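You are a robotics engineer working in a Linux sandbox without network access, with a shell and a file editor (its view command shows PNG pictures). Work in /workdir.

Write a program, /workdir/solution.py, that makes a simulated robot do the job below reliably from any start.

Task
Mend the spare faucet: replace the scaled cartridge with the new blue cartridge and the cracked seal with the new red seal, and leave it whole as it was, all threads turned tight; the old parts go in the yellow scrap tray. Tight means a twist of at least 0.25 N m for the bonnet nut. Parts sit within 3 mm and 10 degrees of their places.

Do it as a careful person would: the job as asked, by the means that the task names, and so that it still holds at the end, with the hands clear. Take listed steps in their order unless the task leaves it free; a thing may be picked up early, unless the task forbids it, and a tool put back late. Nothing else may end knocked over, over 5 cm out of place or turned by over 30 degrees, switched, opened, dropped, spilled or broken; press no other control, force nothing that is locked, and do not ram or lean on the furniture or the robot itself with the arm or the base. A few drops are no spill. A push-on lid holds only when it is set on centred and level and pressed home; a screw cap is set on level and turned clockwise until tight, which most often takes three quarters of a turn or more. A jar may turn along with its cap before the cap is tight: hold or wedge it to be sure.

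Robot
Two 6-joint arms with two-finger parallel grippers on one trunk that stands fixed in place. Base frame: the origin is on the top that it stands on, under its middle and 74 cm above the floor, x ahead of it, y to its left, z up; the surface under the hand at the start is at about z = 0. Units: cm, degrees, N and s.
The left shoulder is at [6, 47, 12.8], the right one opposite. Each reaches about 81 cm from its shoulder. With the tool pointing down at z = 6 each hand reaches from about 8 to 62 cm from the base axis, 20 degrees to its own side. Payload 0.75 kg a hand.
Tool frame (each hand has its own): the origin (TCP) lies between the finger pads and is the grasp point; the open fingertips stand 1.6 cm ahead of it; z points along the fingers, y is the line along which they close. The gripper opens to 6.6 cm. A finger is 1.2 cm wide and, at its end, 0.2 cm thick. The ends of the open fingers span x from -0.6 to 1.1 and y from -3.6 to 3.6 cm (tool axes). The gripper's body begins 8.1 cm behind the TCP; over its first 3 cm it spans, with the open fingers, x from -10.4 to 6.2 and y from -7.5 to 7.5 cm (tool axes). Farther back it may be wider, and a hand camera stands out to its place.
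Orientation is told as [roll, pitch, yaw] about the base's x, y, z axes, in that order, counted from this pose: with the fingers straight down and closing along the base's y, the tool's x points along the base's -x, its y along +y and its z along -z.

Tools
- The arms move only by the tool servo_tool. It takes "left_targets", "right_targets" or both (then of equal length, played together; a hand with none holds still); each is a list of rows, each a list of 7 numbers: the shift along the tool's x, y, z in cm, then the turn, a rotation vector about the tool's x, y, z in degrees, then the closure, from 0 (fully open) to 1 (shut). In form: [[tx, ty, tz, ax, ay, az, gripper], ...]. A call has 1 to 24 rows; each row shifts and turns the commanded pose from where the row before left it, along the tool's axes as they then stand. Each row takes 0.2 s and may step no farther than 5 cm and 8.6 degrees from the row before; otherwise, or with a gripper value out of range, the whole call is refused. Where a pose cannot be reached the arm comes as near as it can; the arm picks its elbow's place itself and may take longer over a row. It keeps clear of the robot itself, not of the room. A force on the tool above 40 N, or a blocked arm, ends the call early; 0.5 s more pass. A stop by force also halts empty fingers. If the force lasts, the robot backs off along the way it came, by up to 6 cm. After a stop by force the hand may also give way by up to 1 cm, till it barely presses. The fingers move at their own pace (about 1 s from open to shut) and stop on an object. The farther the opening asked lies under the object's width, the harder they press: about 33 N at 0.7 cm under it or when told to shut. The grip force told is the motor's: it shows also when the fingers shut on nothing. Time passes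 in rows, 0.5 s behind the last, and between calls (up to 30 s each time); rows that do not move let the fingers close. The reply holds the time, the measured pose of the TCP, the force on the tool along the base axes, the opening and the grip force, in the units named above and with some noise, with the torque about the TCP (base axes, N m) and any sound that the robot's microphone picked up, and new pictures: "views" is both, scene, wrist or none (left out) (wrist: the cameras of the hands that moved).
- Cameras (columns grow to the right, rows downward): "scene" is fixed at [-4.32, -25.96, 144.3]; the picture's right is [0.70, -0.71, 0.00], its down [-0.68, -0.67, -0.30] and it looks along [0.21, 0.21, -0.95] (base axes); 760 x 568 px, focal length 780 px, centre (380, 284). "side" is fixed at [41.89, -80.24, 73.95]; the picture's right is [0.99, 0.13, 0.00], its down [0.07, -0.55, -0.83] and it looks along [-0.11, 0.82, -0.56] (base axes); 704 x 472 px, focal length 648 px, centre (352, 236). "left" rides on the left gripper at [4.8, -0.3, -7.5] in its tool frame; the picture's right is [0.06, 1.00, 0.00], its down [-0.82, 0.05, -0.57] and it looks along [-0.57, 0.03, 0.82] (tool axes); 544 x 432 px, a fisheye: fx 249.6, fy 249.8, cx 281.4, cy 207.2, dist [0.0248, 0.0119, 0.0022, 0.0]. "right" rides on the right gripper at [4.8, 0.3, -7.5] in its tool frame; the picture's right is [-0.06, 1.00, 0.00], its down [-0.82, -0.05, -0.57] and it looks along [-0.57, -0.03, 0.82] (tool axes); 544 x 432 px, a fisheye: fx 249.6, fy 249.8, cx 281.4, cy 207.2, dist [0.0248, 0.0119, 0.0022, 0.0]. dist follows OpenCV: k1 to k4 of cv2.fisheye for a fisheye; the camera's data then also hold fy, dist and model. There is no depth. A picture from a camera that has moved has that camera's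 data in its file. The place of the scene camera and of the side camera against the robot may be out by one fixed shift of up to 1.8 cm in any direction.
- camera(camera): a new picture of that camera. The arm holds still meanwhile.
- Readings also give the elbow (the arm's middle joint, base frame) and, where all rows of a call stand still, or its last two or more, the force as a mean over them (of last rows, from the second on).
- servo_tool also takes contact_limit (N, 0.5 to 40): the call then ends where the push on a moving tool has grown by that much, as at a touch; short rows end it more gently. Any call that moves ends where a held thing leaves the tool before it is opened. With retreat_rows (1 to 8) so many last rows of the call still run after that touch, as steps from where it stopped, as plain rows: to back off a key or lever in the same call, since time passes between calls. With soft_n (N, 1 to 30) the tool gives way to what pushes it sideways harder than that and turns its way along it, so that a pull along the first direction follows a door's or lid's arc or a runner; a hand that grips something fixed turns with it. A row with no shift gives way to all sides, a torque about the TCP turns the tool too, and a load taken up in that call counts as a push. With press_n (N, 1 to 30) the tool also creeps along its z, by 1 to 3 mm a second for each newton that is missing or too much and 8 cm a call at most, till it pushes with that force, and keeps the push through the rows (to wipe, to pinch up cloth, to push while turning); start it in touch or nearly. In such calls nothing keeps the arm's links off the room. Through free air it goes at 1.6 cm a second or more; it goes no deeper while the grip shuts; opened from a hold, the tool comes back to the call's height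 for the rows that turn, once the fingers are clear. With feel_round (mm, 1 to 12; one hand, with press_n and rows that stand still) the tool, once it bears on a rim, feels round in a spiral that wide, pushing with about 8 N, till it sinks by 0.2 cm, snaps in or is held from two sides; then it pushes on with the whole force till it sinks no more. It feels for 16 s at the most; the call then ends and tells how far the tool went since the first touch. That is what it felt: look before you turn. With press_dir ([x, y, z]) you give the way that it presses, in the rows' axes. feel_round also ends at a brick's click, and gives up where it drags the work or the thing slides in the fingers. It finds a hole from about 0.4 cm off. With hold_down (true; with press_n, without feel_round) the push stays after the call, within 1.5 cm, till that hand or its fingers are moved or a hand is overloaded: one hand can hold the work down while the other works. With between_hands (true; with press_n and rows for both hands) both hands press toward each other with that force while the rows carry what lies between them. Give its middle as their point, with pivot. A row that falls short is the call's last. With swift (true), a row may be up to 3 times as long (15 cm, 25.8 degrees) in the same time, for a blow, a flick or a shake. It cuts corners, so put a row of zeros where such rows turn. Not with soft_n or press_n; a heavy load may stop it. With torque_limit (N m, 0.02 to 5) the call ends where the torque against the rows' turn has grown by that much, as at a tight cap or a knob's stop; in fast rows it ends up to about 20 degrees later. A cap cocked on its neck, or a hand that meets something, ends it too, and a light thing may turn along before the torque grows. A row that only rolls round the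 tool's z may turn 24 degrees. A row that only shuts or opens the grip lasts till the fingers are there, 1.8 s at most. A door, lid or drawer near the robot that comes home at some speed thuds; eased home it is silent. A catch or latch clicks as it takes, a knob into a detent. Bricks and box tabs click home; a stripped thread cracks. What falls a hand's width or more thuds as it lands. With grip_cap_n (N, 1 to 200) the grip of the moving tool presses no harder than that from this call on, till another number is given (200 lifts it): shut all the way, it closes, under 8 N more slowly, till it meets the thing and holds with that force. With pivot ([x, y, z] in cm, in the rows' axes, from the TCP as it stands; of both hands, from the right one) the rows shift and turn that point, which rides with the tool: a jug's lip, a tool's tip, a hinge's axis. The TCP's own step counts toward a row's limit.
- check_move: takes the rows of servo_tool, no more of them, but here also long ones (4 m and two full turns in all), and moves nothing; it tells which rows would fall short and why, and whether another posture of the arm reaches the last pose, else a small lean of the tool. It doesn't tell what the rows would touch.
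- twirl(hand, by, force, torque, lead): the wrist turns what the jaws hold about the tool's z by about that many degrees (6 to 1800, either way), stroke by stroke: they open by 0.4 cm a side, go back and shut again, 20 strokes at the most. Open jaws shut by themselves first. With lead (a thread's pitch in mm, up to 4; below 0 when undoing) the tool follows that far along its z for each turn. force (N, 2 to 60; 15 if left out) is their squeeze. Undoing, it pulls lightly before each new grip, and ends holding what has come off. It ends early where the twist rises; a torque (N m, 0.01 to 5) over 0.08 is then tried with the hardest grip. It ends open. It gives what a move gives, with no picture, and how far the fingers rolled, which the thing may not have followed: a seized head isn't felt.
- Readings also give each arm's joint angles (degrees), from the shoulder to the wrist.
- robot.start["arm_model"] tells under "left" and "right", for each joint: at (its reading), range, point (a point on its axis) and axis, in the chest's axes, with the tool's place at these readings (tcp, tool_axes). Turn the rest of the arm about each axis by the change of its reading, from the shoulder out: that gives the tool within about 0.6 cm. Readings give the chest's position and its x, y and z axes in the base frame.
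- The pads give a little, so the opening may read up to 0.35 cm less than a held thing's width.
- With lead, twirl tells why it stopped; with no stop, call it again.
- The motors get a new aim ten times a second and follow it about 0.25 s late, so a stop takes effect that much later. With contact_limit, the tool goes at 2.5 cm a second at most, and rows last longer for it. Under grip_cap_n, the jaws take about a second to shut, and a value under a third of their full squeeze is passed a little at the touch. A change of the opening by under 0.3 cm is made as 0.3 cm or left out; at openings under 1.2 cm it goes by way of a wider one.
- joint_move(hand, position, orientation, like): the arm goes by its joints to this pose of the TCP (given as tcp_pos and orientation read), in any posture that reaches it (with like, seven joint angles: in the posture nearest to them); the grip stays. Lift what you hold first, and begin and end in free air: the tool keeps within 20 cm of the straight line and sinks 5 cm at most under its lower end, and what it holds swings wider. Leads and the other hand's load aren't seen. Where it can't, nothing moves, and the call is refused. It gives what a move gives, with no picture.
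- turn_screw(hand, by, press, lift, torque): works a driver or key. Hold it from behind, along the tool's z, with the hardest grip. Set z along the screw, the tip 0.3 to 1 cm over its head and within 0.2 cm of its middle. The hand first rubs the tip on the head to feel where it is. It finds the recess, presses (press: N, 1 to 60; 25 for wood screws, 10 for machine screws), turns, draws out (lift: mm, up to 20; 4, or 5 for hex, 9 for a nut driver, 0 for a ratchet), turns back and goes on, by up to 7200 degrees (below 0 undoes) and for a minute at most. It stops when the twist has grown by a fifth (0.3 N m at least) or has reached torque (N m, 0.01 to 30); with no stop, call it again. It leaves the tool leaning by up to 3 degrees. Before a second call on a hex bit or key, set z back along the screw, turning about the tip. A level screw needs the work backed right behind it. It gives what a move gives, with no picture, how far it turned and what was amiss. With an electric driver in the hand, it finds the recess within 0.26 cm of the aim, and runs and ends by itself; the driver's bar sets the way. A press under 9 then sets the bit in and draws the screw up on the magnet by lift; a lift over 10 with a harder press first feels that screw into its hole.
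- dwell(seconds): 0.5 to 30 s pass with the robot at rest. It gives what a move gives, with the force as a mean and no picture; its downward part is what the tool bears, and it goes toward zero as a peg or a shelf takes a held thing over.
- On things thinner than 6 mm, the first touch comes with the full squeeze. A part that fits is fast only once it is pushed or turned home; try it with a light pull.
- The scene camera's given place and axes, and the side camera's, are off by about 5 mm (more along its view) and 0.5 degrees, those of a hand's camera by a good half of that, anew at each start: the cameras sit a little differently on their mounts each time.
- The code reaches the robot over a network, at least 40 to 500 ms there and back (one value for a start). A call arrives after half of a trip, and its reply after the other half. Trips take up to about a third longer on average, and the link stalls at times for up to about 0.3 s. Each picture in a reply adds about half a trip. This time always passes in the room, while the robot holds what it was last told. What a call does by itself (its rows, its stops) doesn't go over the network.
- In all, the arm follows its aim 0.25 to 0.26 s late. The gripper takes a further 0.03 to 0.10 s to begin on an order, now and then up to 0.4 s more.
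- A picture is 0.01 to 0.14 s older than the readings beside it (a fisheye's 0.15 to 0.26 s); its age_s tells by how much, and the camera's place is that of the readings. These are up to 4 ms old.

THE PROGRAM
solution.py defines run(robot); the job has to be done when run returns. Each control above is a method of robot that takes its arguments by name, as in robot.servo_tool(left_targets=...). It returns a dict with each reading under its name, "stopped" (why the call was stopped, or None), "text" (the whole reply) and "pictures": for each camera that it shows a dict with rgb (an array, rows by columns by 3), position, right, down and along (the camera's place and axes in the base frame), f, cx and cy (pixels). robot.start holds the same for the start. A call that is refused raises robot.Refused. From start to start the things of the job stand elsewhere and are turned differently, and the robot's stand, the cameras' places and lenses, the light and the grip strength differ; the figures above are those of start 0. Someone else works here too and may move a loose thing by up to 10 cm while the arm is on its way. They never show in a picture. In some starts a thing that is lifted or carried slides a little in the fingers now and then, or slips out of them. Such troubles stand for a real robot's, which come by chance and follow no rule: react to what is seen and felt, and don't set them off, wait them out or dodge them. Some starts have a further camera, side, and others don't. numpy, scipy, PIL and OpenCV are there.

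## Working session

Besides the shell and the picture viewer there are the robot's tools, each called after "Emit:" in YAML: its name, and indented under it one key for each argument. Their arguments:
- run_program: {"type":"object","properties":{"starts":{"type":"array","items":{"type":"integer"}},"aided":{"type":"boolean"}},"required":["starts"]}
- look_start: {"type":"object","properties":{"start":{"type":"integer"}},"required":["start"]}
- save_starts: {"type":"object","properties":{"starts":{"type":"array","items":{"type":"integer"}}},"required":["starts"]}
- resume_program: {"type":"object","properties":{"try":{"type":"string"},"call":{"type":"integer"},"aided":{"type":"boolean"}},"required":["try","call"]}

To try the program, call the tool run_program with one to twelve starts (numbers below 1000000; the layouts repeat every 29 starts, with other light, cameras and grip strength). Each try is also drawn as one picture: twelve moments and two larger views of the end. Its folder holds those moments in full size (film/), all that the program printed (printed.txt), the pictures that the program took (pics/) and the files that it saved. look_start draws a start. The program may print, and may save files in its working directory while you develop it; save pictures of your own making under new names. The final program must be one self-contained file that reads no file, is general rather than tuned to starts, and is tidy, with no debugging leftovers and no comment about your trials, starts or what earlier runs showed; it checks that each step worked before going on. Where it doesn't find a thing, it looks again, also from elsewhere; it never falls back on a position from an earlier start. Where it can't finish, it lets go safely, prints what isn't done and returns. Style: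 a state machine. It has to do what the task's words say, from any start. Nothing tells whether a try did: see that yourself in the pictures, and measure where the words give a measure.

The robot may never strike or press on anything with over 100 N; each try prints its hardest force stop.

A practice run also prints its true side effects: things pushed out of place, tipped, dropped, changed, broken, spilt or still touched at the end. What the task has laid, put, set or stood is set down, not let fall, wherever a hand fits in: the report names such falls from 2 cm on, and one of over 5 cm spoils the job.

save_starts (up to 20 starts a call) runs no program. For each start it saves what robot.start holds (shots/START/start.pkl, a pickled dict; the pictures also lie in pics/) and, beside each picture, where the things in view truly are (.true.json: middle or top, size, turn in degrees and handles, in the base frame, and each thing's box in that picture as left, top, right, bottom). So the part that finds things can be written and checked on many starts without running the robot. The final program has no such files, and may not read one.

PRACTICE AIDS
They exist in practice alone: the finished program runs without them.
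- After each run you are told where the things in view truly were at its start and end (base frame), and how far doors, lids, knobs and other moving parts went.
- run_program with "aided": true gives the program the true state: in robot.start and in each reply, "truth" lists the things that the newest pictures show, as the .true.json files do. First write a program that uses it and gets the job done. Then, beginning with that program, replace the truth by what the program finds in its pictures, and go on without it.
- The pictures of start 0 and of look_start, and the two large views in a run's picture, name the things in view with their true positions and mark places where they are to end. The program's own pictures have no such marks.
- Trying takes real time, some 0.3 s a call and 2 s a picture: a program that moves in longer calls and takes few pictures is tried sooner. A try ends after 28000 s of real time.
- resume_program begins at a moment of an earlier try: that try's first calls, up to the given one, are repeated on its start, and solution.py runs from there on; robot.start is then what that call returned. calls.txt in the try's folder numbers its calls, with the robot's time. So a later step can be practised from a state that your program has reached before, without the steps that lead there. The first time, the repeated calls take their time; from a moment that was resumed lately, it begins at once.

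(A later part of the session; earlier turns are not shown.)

View /workdir/pics/m.png

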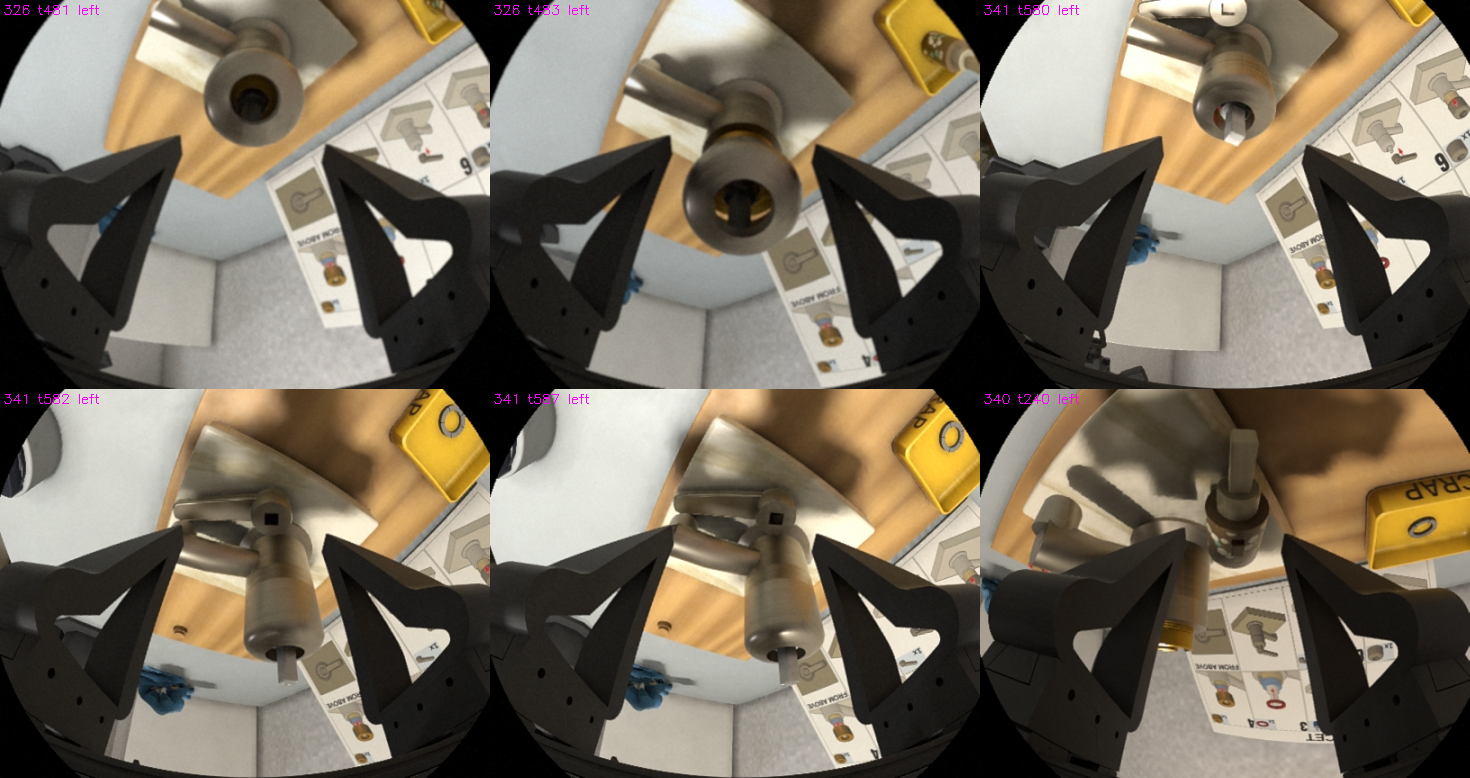

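```bash
cd /workdir && ls && wc -l src/*.py
```

```text
__pycache__
board.py
build.py
bundle.py
calib.py
calls.py
cases.pkl
cmd_.py
data.py
dev_drop.py
dev_head.py
dev_slip.py
dev_tail.py
dims.pkl
dims.py
dims2.pkl
e1.py
e2.py
e3.py
e4.py
e5.py
e6.py
e7.py
e8.py
ed.py
exp1.py
exp2.py
exp3.py
exp4.py
exp5.py
fake.py
fing.py
fr.py
kin.py
lg.py
lib.py
logs.py
mont.py
old
pics
plot.py
pr.py
pr2.py
pr3.py
pr4.py
pr5.py
pr6.py
pr7.py
pr8.py
pr9.py
res.pkl
runs
sec.sh
shots
show.sh
simarm.py
solution.py
src
start0
sysid.py
sysid2.py
t1.py
t10.py
t11.py
t12.py
t13.py
t14.py
t15.py
t16.py
t17.py
t18.py
t19.py
t2.py
t20.py
t21.py
t22.py
t23.py
t24.py
t25.py
t26.py
t27.py
t28.py
t29.py
t3.py
t30.py
t31.py
t32.py
t33.py
t34.py
t35.py
t36.py
t37.py
t38.py
t39.py
t4.py
t40.py
t41.py
t42.py
t43.py
t44.py
t45.py
t46.py
t5.py
t6.py
t7.py
ts.py
v1.py
vis.py
   299 src/a_base.py
   171 src/b_solids.py
   162 src/c_board.py
   327 src/d_arm.py
   405 src/e_bench.py
   471 src/f_hand.py
   310 src/g_job.py
  2145 total
```

```bash
cd /workdir && cat src/e_bench.py
```

```text
# ---------------------------------------------------------------- what is known about the things

PEG, PIN = vec(-4, -24, 1.7), vec(-5, 23, 1.7)  # fixtures of the board: the new seal's holder, and a thin pin
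TRAY_INSIDE = (-4.5, 4.5, -6.0, 6.0, 0.4)
COMPASS = [rot_z(heading)[:, 0] for heading in range(0, 360, 15)]
PAD = vec(0.3, 0, 0.8)
TIP = FINGER[1] * [1, 0, 1]


def blueness(red, green, blue):
    return (blue - np.maximum(red, 0.5 * (red + green))) / (blue + 30)


def redness(red, green, blue):
    return (red - green - np.abs(green - blue)) / (red + 30)


def inside(box, X, margin=0.0):
    return (np.minimum(X[..., 0] - box[0], box[1] - X[..., 0]) > margin) & (np.minimum(X[..., 1] - box[2], box[3] - X[..., 1]) > margin)


class Grasp(Pose):
    """A tool pose in a part's own frame, with the part's width there, the opening to come with and its merit.
    Jaws that come askew turn the part into line with them; `square` is the pose that results."""

    def __new__(cls, pose, width, opening, merit=0.0, square=None):
        grasp = super().__new__(cls, *pose)
        grasp.width, grasp.opening, grasp.merit, grasp.square = width, opening, merit, square or pose
        return grasp


class Part:
    """A thing of the job. `where` is "faucet", "hand", "loose" or None while it is not found, and `pose` counts
    from the faucet, the tool or the work frame accordingly. The point `pad` of the tool takes it `hold` above its
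    foot, where it is `width` wide. It must be centred over the faucet from the height `entry` down, has gone in
    when its foot is under `sunk`, and is home at `seat`. While it is held, `up` is that direction of its own which
    is to point up when it is set down, and `detour` tells that it has to be, to be taken anew by a grasp in `wanted`.
    `fell` tells that it left the hand without being set down, and `beyond` names a hand that did not get at it."""

    def __init__(self, name, solid, width=0.0, hold=0.0, seat=0.0, sunk=0.0, entry=0.0, symmetry=0, new=False):
        self.name, self.solid, self.width, self.hold = name, solid, width, hold
        self.seat, self.sunk, self.entry, self.symmetry, self.new = seat, sunk, entry, symmetry, new
        self.pad, self.squeeze = (vec(0.45, 0, 1.3), 10) if solid is SEAL else (PAD, 200)
        self.tint, self.grey = {SEAL: redness, CARTRIDGE: blueness}.get(solid), solid in (SEAL, LEVER) and not new
        self.points = solid.edges[np.unique(np.round(solid.edges[:, :3] / 0.8), axis=0, return_index=True)[1], :3]
        self.height = solid.edges[:, 2].max()
        self.middle = UP * min(self.height / 2, 2.0)
        self.opening = min(2 * level_length(solid.edges[:, :3][solid.edges[:, 2] < 1]).max() + 1.4, FULL_OPEN)
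        self.where, self.pose = (None, None) if new or not seat else ("faucet", upright(z=seat))
        self.up, self.detour, self.wanted, self.fell, self.beyond, self.misfits = UP, False, [], False, None, 0

    def bulk(self, carrier=upright()):
        return Solid(bulk=self.solid.bulk).moved(carrier @ self.pose)

    def standing(self, up):
        """Its pose on the ground over the origin with this direction of its own pointing up."""
        R = rot_y(-np.degrees(np.arccos(up[2]))) @ rot_z(-bearing(up))
        return Pose(vec(*-(R @ self.middle)[:2], -(self.solid.edges[:, :3] @ R[2]).min()), R)

    def stance(self, up):
        """How it is set down when about this direction is to point up."""
        return self.standing(unit(up * [1, 1, 0]) if abs(up[2]) < 0.7 else np.sign(up[2]) * UP)

    def stances(self):
        """How it may rest by itself, and how it may lean on something."""
        resting, leaning = {CARTRIDGE: ([0, 90], [65, 90, 115]), SEAL: ([0], [20, 50, 80])}.get(self.solid, ([0, 90, 180], [30, 70, 110, 150]))
        return [[self.standing(rot_y(tilt) @ UP) for tilt in tilts] for tilts in (resting, leaning)]

    def fallen(self):
        return self.where == "loose" and self.pose.tilt > 45

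    def grasp(self, heading, lean):
        R = attitude(heading, lean)
        return Grasp(Pose(UP * self.hold - R @ self.pad, R), self.width, self.opening)

    def holds(self):
        """Points, jaw lines and widths by which it may be taken: the usual ones, and those for cramped places."""
        if self.solid is CARTRIDGE and self.fallen():
            body, collar, stem = ([(UP * z, way, width) for way in COMPASS[:12]] for z, width in ((2.3, 3.05), (4.4, 1.9), (5.9, 1.05)))
            return body, collar + stem
        usual = [(UP * self.hold, way, self.width) for way in COMPASS[:12:self.symmetry // 15 or 1]]
        wall = {SEAL: (1.27, 0.2, 0.5), NUT: (1.7, 2.4, 1.2), DOME: (1.9, 3.8, 1.4)}.get(self.solid)
        walls = [(wall[0] * way + UP * wall[1], way, wall[2]) for way in COMPASS] if wall else []
        faces = [((self.width / 2 - 0.6) * way + UP * self.height / 2, UP, self.height) for way in COMPASS]
        return usual, walls + faces * (self.solid in (NUT, DOME))

    def level_grasps(self, holds=None, leans=(15, 0, -15, 30, -30)):
        """Grasps with level jaws by which the loose part may be moved."""
        usual, cramped = holds or self.holds()
        up, grasps = self.pose.R[2], []
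        least = min(abs(up @ line) for _, line, _ in usual + cramped)
        for k, (point, line, width) in enumerate(usual + cramped):
            if abs(up @ line) < least + 0.12 and (k < len(usual) or up @ (point - self.middle) > -0.7):
                for R in (attitude(bearing(self.pose.R @ line) + turn, lean) for lean in leans for turn in (-90, 90)):
                    tool = self.pose.inverse() @ Pose(self.pose.place(point) - R @ self.pad, R)
                    grasps.append(Grasp(tool, width, self.opening) if k < len(usual) else Grasp(tool, width, width + 1.1, -1.0))
        return grasps

    def any_grasps(self):
        """The level grasps, and for a long part that may lie along something also narrow, shallow ones that lean sideways."""
        grasps = self.level_grasps()
        for grasp in grasps * (self.solid in (LEVER, CARTRIDGE)):
            tool = self.pose @ grasp
            for skew in np.radians([0, -15, 15]):
                R = rot(skew * np.cross(tool.R[:, 1], UP)) @ tool.R
                skewed = Pose(tool.place(self.pad) + 0.3 * UP - R @ self.pad, R)
                grasps.append(Grasp(self.pose.inverse() @ skewed, grasp.width, grasp.width + 0.8, grasp.merit - 2, grasp))
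        return grasps

    def righting_grasps(self):
        """The grasps from which a quarter turn about the jaws' line brings a fallen part nearer to upright."""
        return [grasp for grasp in self.level_grasps((self.holds()[0], []), (52, -38)) if grasp.R[2, 2] < 0 or self.pose.tilt > 135]


class Lever(Part):
    """It rests on its hub and on the end of its handle. A fallen one is taken by that end and reared up aslant,
    so that it topples a quarter turn nearer to upright when it is let go."""
    RESTS = unit(vec([0.19, 0, 1], [0.03, 0, -1], [0.09, 1, 0], [0.09, -1, 0]))

    def __init__(self):
        super().__init__("lever", LEVER, 2.8, 1.3, 14.6, 15.3, 15.95, symmetry=360)
        self.middle = vec(-2.5, 0, 1.5)

    def stance(self, up):
        by_end = self.pose.local(self.pad)[0] < -5.5
        return self.standing(unit(np.abs(self.pose.R[1]) - [1, 0, 0]) if by_end else self.RESTS[(self.RESTS @ up).argmax()])

    def stances(self):
        leaning = [unit(vec(pitch, *way[:2])) for pitch, step in ((0, 3), (0.4, 6), (-0.4, 6)) for way in COMPASS[::step]]
        return [[self.standing(up) for up in ups] for ups in (self.RESTS, leaning)]

    def handle(self, x):
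        return [(vec(x, 0, 1.85), vec(0, 1, 0), 2.14 + 0.09 * x), (vec(x, 0, 1.85), UP, 0.7)]

    def holds(self):
        return [(UP * self.hold, vec(0, 1, 0), self.width), (UP * 1.2, UP, 2.5)], self.handle(-2.8) + self.handle(-4.0) + self.handle(-5.2)

    def righting_grasps(self):
        return [grasp for grasp in self.level_grasps((self.handle(-6.3), []), (45, 37, 29, -45, -37, -29)) if grasp.R[0, 2] > 0]


class Bench:
    """Keeps the places of the faucet and the parts, and finds them in views."""

    def __init__(self):
        self.faucet, self.nudge, self.lost, self.snags = upright(), np.zeros(3), False, []
        self.lever = Lever()
        self.dome = Part("dome", DOME, 5.2, 2.5, 9.9, 10.6, 13.0)
        self.nut = Part("bonnet nut", NUT, 4.4, 1.45, 10.3, 11.15, 11.4)
        self.old_seal = Part("cracked seal", SEAL, 2.9, 0.2, 12.27)
        self.old_cartridge = Part("scaled cartridge", CARTRIDGE, 0.9, 6.6, 8.45, symmetry=90)
        self.cartridge = Part("new cartridge", CARTRIDGE, 0.9, 6.6, 8.45, 8.85, 11.3, symmetry=90, new=True)
        self.seal = Part("new seal", SEAL, 2.9, 0.2, 12.27, 12.6, 13.4, new=True)
        self.tray = Part("tray", TRAY, symmetry=180)
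        self.parts = [self.lever, self.dome, self.nut, self.old_seal, self.old_cartridge, self.cartridge, self.seal, self.tray]

    def at(self, where, but=None):
        return [part for part in self.parts if part.where == where and part is not but]

    def axis(self):
        """The faucet's pose as the last close view showed it."""
        return self.faucet.plus(self.nudge)

    def pose_of(self, part):
        return self.axis() @ part.pose if part.where == "faucet" else part.pose

    def column(self):
        return sum((part.solid.moved(part.pose) for part in self.at("faucet")), BODY)

    def top(self):
        return self.column().edges[:, 2].max()

    def loose_bulk(self, but=None):
        return sum((part.bulk() for part in self.at("loose", but) if part is not self.tray), Solid())

    def faucet_bulk(self, but=None):
        body = Solid(bulk=BODY.bulk + [lambda X: (np.abs(X - [-1.5, 0, 2.2]) < [8.4, 7.4, 1.4]).all(-1)])
        return sum((part.bulk(self.axis()) for part in self.at("faucet", but)), body.moved(self.axis()))

    def obstacles(self, but=None):
        """Points on everything that stands up from the board."""
        pegs = [peg + self.seal.points * [size, size, 1] for peg, size in ((PEG, 1.0), (PIN, 0.5))
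                if not (but and but.where == "loose" and level_length(peg - but.pose.p) < 1.2)]
        points = [self.faucet.place(np.vstack([BODY.edges[::29, :3], SLAB_RIM[0][::2]])), *pegs, *self.snags]
        return np.vstack(points + [self.pose_of(part).place(part.points) for part in self.at("faucet", but) + self.at("loose", but)])

    def in_tray(self, p, margin=0.0):
        return inside(TRAY_INSIDE, (self.tray.pose or upright(999)).local(p), margin)

    def scrapped(self, part):
        return part.where == "loose" and self.in_tray(part.pose.place(part.middle), 0.8)

    def ground(self, p, part=None):
        """The height of what a part would stand on here."""
        if part is not self.tray and inside(SLAB, self.faucet.local(p)):
            return SLAB[4]
        if part is not self.tray and self.in_tray(p):
            return self.tray.pose.p[2] + TRAY_INSIDE[4]
        if part and part.solid is SEAL and level_length(PEG - p) < 1.2:
            return PEG[2]
        return BOARD[4] * inside(BOARD, p)

    def side_spots(self, sign):
        """Places on one side of the faucet: on the board, and on the table in front of it."""
        spots = grid(np.arange(-9, 13.1, 1.5), sign * np.arange(10, 27.1, 1.4), [BOARD[4]])
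        spots = [p for p in spots if not self.in_tray(p, -1) and not inside(SLAB, self.faucet.local(p))]
        return spots + list(grid([-16, -19], sign * np.arange(10, 29, 3), [0]))

    def tray_spots(self):
        return list(self.tray.pose.place(grid(np.arange(-2, 2.1, 1.0), np.arange(-3.5, 3.6, 1.0), [TRAY_INSIDE[4]])))

    # ---- sighting things that are about where they were

    def sight_faucet(self, view, cover=Solid()):
        """Tells whether the faucet shows where the landmarks put it."""
        pose, share = fit_solid(view, self.column(), self.faucet, doubt_of([0.15, 0.15, 0.12], [0.1, 0.1, 0.4]), cover)
        shift, slab_seen = pose.p - self.faucet.p, view.marks[1:].sum() > 20
        dbg("  faucet %.2f" % share, self.faucet.p[:2], "%.1f" % self.faucet.yaw, "shift", shift, truth_faucet())  # DEV
        if share > 0.33:
            self.nudge = shift * (0.5 if slab_seen else 1.0)
        self.lost = share < 0.2 and not slab_seen
        return not self.lost

    def sight_loose(self, view, part, slack=0.5, enough=0.33):
        """Renews a loose part's pose; tells whether enough of it shows."""
        cover = self.loose_bulk(part) + self.faucet_bulk()
        turn = vec(0.3, 0.3, 4.0) if part.pose.tilt < 5 else vec(1.5, 1.5, 4.0)
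        pose, share = fit_solid(view, part.solid, part.pose, doubt_of([slack, slack, 0.2], turn), cover)
        dbg("  loose", part.name, "%.2f" % share, pose.p, "%.0f/%.0f" % (pose.yaw, pose.tilt), "moved", pose.p - part.pose.p, truth_part(part))  # DEV
        if share > 0.33:
            part.pose = pose
        return share > enough

    def sight_held(self, view, arm):
        """Renews a held part's pose, which may have slid or turned between the pads; tells whether it shows."""
        part, view = arm.held, view.posed(arm.mount)
        cover = Solid(bulk=self.faucet_bulk().bulk).moved(arm.pose().inverse())
        solid = narrowed(SEAL.moved(part.pose), arm.width / arm.grasp.width).moved(part.pose.inverse()) if arm.squashes() else part.solid

        def tried(turn, slack):
            pivot = Pose(part.pad, rot_y(turn)) @ upright(*-part.pad)
            doubt = doubt_of([0.12, 0.05, 0.12], [0.8, 2.0, 1.0], (pivot @ part.pose).p - part.pad)
            return fit_solid(view, solid, pivot @ part.pose, doubt * slack, cover)

        pose, share = tried(0, 1)
        for enough, turns in ((0.5, [0]), (0.35, range(-120, 121, 15))):
            if share < enough:
                fits = {turn: tried(turn, [4, 1, 4, 1, 5, 2]) for turn in turns}
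                slid = fits[max(fits, key=lambda turn: fits[turn][1] - 0.001 * abs(turn))]
                pose, share = slid if slid[1] > max(share + 0.08, 0.8 * enough) else (pose, share)
        dbg("  held", part.name, "%.2f" % share, (arm.pose() @ pose).p, "tilt %.1f" % (arm.pose() @ pose).tilt, "slid", pose.p - part.pose.p, truth_part(part))  # DEV
        if share > 0.28:
            part.pose = pose
        return share > 0.28

    def sight_lug(self, view, pose):
        """Seen from the side, how clearly the lug of a cartridge in this pose shows."""
        cover = self.faucet_bulk() + Solid(bulk=CARTRIDGE.bulk).moved(pose)
        score = scan_solid(view, LUG, pose, doubt_of([0.02] * 3, [0.1, 0.1, 1.5]), cover, 200)[1]
        dbg("  lug %.2f yaw %.0f" % (score, pose.yaw), truth_part(self.cartridge))  # DEV
        return score

    def sight_seal(self, view, seal):
        """Tells whether a seal lies round the cartridge's collar: the new one is red, the old one greyer than the collar."""
        axis = self.axis().p

        def ring(radius, z, span=90):
            turns = bearing(view.pose.p - axis) + np.arange(-span, span + 1, 6)
            return view.project(np.array([axis + rot_z(turn) @ vec(radius, 0, z) for turn in turns]))

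        if seal.new:
            rings = np.vstack([ring(1.27, z, 180) for z in (12.6, 13.1, 13.6)])
            dbg("  seal red", np.percentile(redness(*sample(view.soft, rings).T), [50, 75, 85, 95]), truth_part(seal))  # DEV
            return np.percentile(redness(*sample(view.soft, rings).T), 85) > 0.15
        return np.percentile(sample(view.warmth, ring(1.27, 12.6)), 25) < np.median(sample(view.warmth, ring(0.76, 13.38))) - 0.02

    def gauge(self, view, part, low, high, cover=Solid(), slack=1.0):
        """The height of a part's foot on the faucet's axis, and how well it shows there."""
        axis, cover = self.axis(), cover + self.faucet_bulk(part)
        doubt = doubt_of([0.06 * slack, 0.06 * slack, 0.2], [slack, slack, 1.5 * slack])
        fits = [fit_solid(view, part.solid, axis @ upright(z=z), doubt, cover) for z in np.arange(low, high + 0.3, 0.6)]
        pose, share = max(fits, key=lambda fit: fit[1])
        dbg("  gauge", part.name, "%.2f" % share, axis.local(pose.p), "tilt %.1f" % pose.tilt, truth_part(part))  # DEV
        return axis.local(pose.p)[2], share

    # ---- searching

    def tinted_spots(self, views, part):
        """Where small patches of the part's colour show in the views, the clearest first."""
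        xs, ys, window = np.arange(-32, 22, 0.4), np.arange(-72, 34, 0.4), np.ones((13, 13), np.uint8)
        cells, total = grid(xs, ys, [2.3]).reshape(len(xs), len(ys), 3), 0
        for view in views:
            tint = np.maximum(part.tint(*cv2.split(view.soft)) - 0.03, 0) * view.clear
            strength = sample(tint, view.project(cells))
            total = total + cv2.GaussianBlur(strength, (0, 0), 3.0) - 3 * cv2.GaussianBlur(strength, (0, 0), 12.0)
        peaks = (total == cv2.dilate(total, window)) & (total > 0.008) & inside((-32, BOARD[1] + 1, -48, 14), cells)
        dbg("  spots", part.name, np.sort(total[peaks])[::-1][:4], cells[peaks][np.argsort(-total[peaks])[:1]], truth_part(part))  # DEV
        return list(cells[peaks][np.argsort(-total[peaks])[:3]])

    def search_faucet(self, view):
        faucet, quality = find_slab(view, self.faucet)
        dbg("  SLAB search", faucet.p, faucet.yaw, quality)  # DEV
        if quality > 0.35 and view.marks[1:].sum() < 20:
            self.faucet = faucet
        self.nudge, self.lost = np.zeros(3), False

    def search_tray(self, view):
        """Looks for the tray by its colour and where it last was; tells whether it shows."""
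        tray, (pose, quality) = self.tray, find_tray(view)
        guesses = [pose, pose @ upright(yaw=90)] * int(quality > 0.3) + ([tray.pose] if tray.pose else [])
        doubt, cover = doubt_of([0.8, 0.8, 0.1], [0.3, 0.3, 5.0]), self.loose_bulk() + self.faucet_bulk()
        fits = [fit_solid(view, TRAY, guess.at_height(self.ground(guess.p, tray)), doubt, cover) for guess in guesses]
        dbg("  TRAY %.2f" % quality, *["%.2f %s %.0f" % (s, p.p, p.yaw) for p, s in fits], truth_part(tray))  # DEV
        pose, share = max(fits, key=lambda fit: fit[1], default=(None, 0.0))
        if share > 0.42:
            tray.where, tray.pose = "loose", pose
        return share > 0.42


Find = namedtuple("Find", "weight share pose leaning")
WEIGHT = attrgetter("weight")


class Search:
    """The search for a part that may rest anywhere and lean on anything. It goes by the strong edges that nothing
    else accounts for, and all its views have to agree."""

    def __init__(self, bench, part):
        self.bench, self.part, self.views, self.finds = bench, part, [], []
        self.cover, self.things = bench.loose_bulk(part) + bench.faucet_bulk(), cKDTree(bench.obstacles(part))

    def known_edges(self, eye):
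        bench = self.bench
        solids = [block(*BOARD[:4], 0, BOARD[4]), (block(*SLAB[:4], BOARD[4], SLAB[4]) + bench.column()).moved(bench.axis())]
        solids += [other.solid.moved(other.pose) for other in bench.at("loose", self.part)]
        solids += [Solid(block(*TRAY_INSIDE, 2.5).edges).moved(bench.tray.pose)] if bench.tray.where else []
        return np.vstack([solid.outline(eye)[:, :3] for solid in solids])

    def plausible(self, view, pose):
        """Tells whether there is room for the part in this pose, and the colour there is right."""
        part, points = self.part, pose.place(self.part.points)
        in_wall = self.bench.in_tray(points, -0.6) & ~self.bench.in_tray(points, -0.1) & (points[:, 2] < 3.0)
        if np.any([in_wall] + [test(points) for test in self.cover.bulk], 0).mean() > 0.03:
            return False
        colours = sample(view.soft, view.project(pose.place(part.points * [0.84, 0.84, 1]))).T
        if part.grey and np.percentile(np.ptp(colours, axis=0) / (colours.max(0) + 30), 20) > 0.42:
            return False
        level = np.percentile(part.tint(*colours), 75) if part.tint else 0
        return level > 0.03 if part.new else level < 0.15

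    def propped(self, pose):
        """Tells whether there is something known that the part could lean on in this pose."""
        points = pose.place(self.part.points)
        return self.things.query(points)[0].min() < 0.8 or 0 < inside(BOARD, points).mean() < 1

    def grounded(self, view, pose):
        """The pose, slid along the line of sight till the part rests on what is under it."""
        middle = pose.place(self.part.middle)
        rise = self.bench.ground(middle, self.part) - pose.place(self.part.solid.edges[:, :3])[:, 2].min()
        return pose.plus((view.pose.p - middle) * rise / (view.pose.p - middle)[2])

    def doubt(self, pose, shift, leaning):
        tilt = 25 * shift if leaning else 0.3
        return doubt_of([shift, shift, shift if leaning else 0.15], [tilt, tilt, 12 * shift], -pose.R @ self.part.middle)

    def weigh(self, views, pose, leaning):
        """Fits the pose to the views in turn. The share of its edges that they show is lessened where little of it
        is in sight, and where it leans."""
        solid, shares, counts = self.part.solid, [], []
        pose = self.grounded(views[-1][0], pose) if len(views) == 1 else pose
        for _, view in views * (1 + leaning):
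            pose = fit_solid(view, solid, pose, self.doubt(pose, 0.3, leaning), self.cover)[0]
        for plain, view in views:
            fitted, share = fit_solid(view, solid, pose, self.doubt(pose, 0.1, leaning), self.cover, pose if len(views) == 1 else None)
            shown = len(seen_edges(plain, solid, fitted, self.cover)[0]) / len(solid.outline(fitted.local(view.pose.p)))
            shares.append((share * min(shown / 0.8, 1) - leaning * (0.05 if self.propped(pose) else 0.18)) * self.plausible(view, fitted))
            counts.append(len(seen_edges(view, solid, fitted, self.cover)[0]))
        return Find(np.mean(shares) * np.sqrt(sum(counts)), np.mean(shares), pose, leaning)

    def add(self, plain, centre, radius):
        """Tries the part in each stance round a place in a further view. Returns the find that fits all views best."""
        part, view = self.part, plain.bold(self.known_edges(plain.pose.p))
        spots = centre + grid(*[np.arange(-radius, radius + 0.1)] * 2, [0])
        spots = np.array([vec(*p[:2], self.bench.ground(p, part)) for p in spots[level_length(spots - centre) <= radius]])
        busy = sample(cv2.GaussianBlur(np.linalg.norm(view.grain, axis=-1) ** 3, (0, 0), 10.0), view.project(spots + UP * part.middle[2]))
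        spots, finds = spots[(busy > 0.01) & (spots[:, 0] < BOARD[1] + 2)], [Find(0.0, 0.0, upright(*centre), False)]
        for leaning, stances in enumerate(part.stances() if len(spots) else []):
            for stance in stances * int(max(finds, key=WEIGHT).share < 0.66 or not leaning):
                yaws = range(0, (part.symmetry or 1) if abs(stance.R[2, 2]) > 0.999 else 360, 15)
                poses = sweep_solid(view, part.solid, [upright(yaw=yaw) @ stance for yaw in yaws], spots, 40)
                poses = [pose for pose in poses if self.plausible(view, pose)][:10]
                scans = sorted((scan_solid(view, part.solid, pose, self.doubt(pose, 0.5, leaning), self.cover, 400) for pose in poses), key=lambda scan: -scan[1])
                finds += [self.weigh([(plain, view)], pose, leaning) for pose, _ in scans[:2]]
        self.views.append((plain, view))
        self.finds += sorted(finds, key=WEIGHT)[-5:]
        if len(self.views) > 1:
            self.finds = [self.weigh(self.views, find.pose, find.leaning) for find in self.finds]
        best = max(self.finds, key=WEIGHT)
        for draw in DRAWS[1:21] if len(self.views) > 1 and best.leaning else ():
            best = max(best, self.weigh(self.views, best.pose.changed(self.doubt(best.pose, 0.8, True) @ draw), True), key=WEIGHT)
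        self.finds.append(best)
        dbg("  SEARCH", part.name, radius, len(self.views), "%.2f %s %.0f/%.0f" % (best.share, best.pose.place(part.middle), best.pose.yaw, best.pose.tilt), best.leaning, truth_part(part))  # DEV
        return best
```

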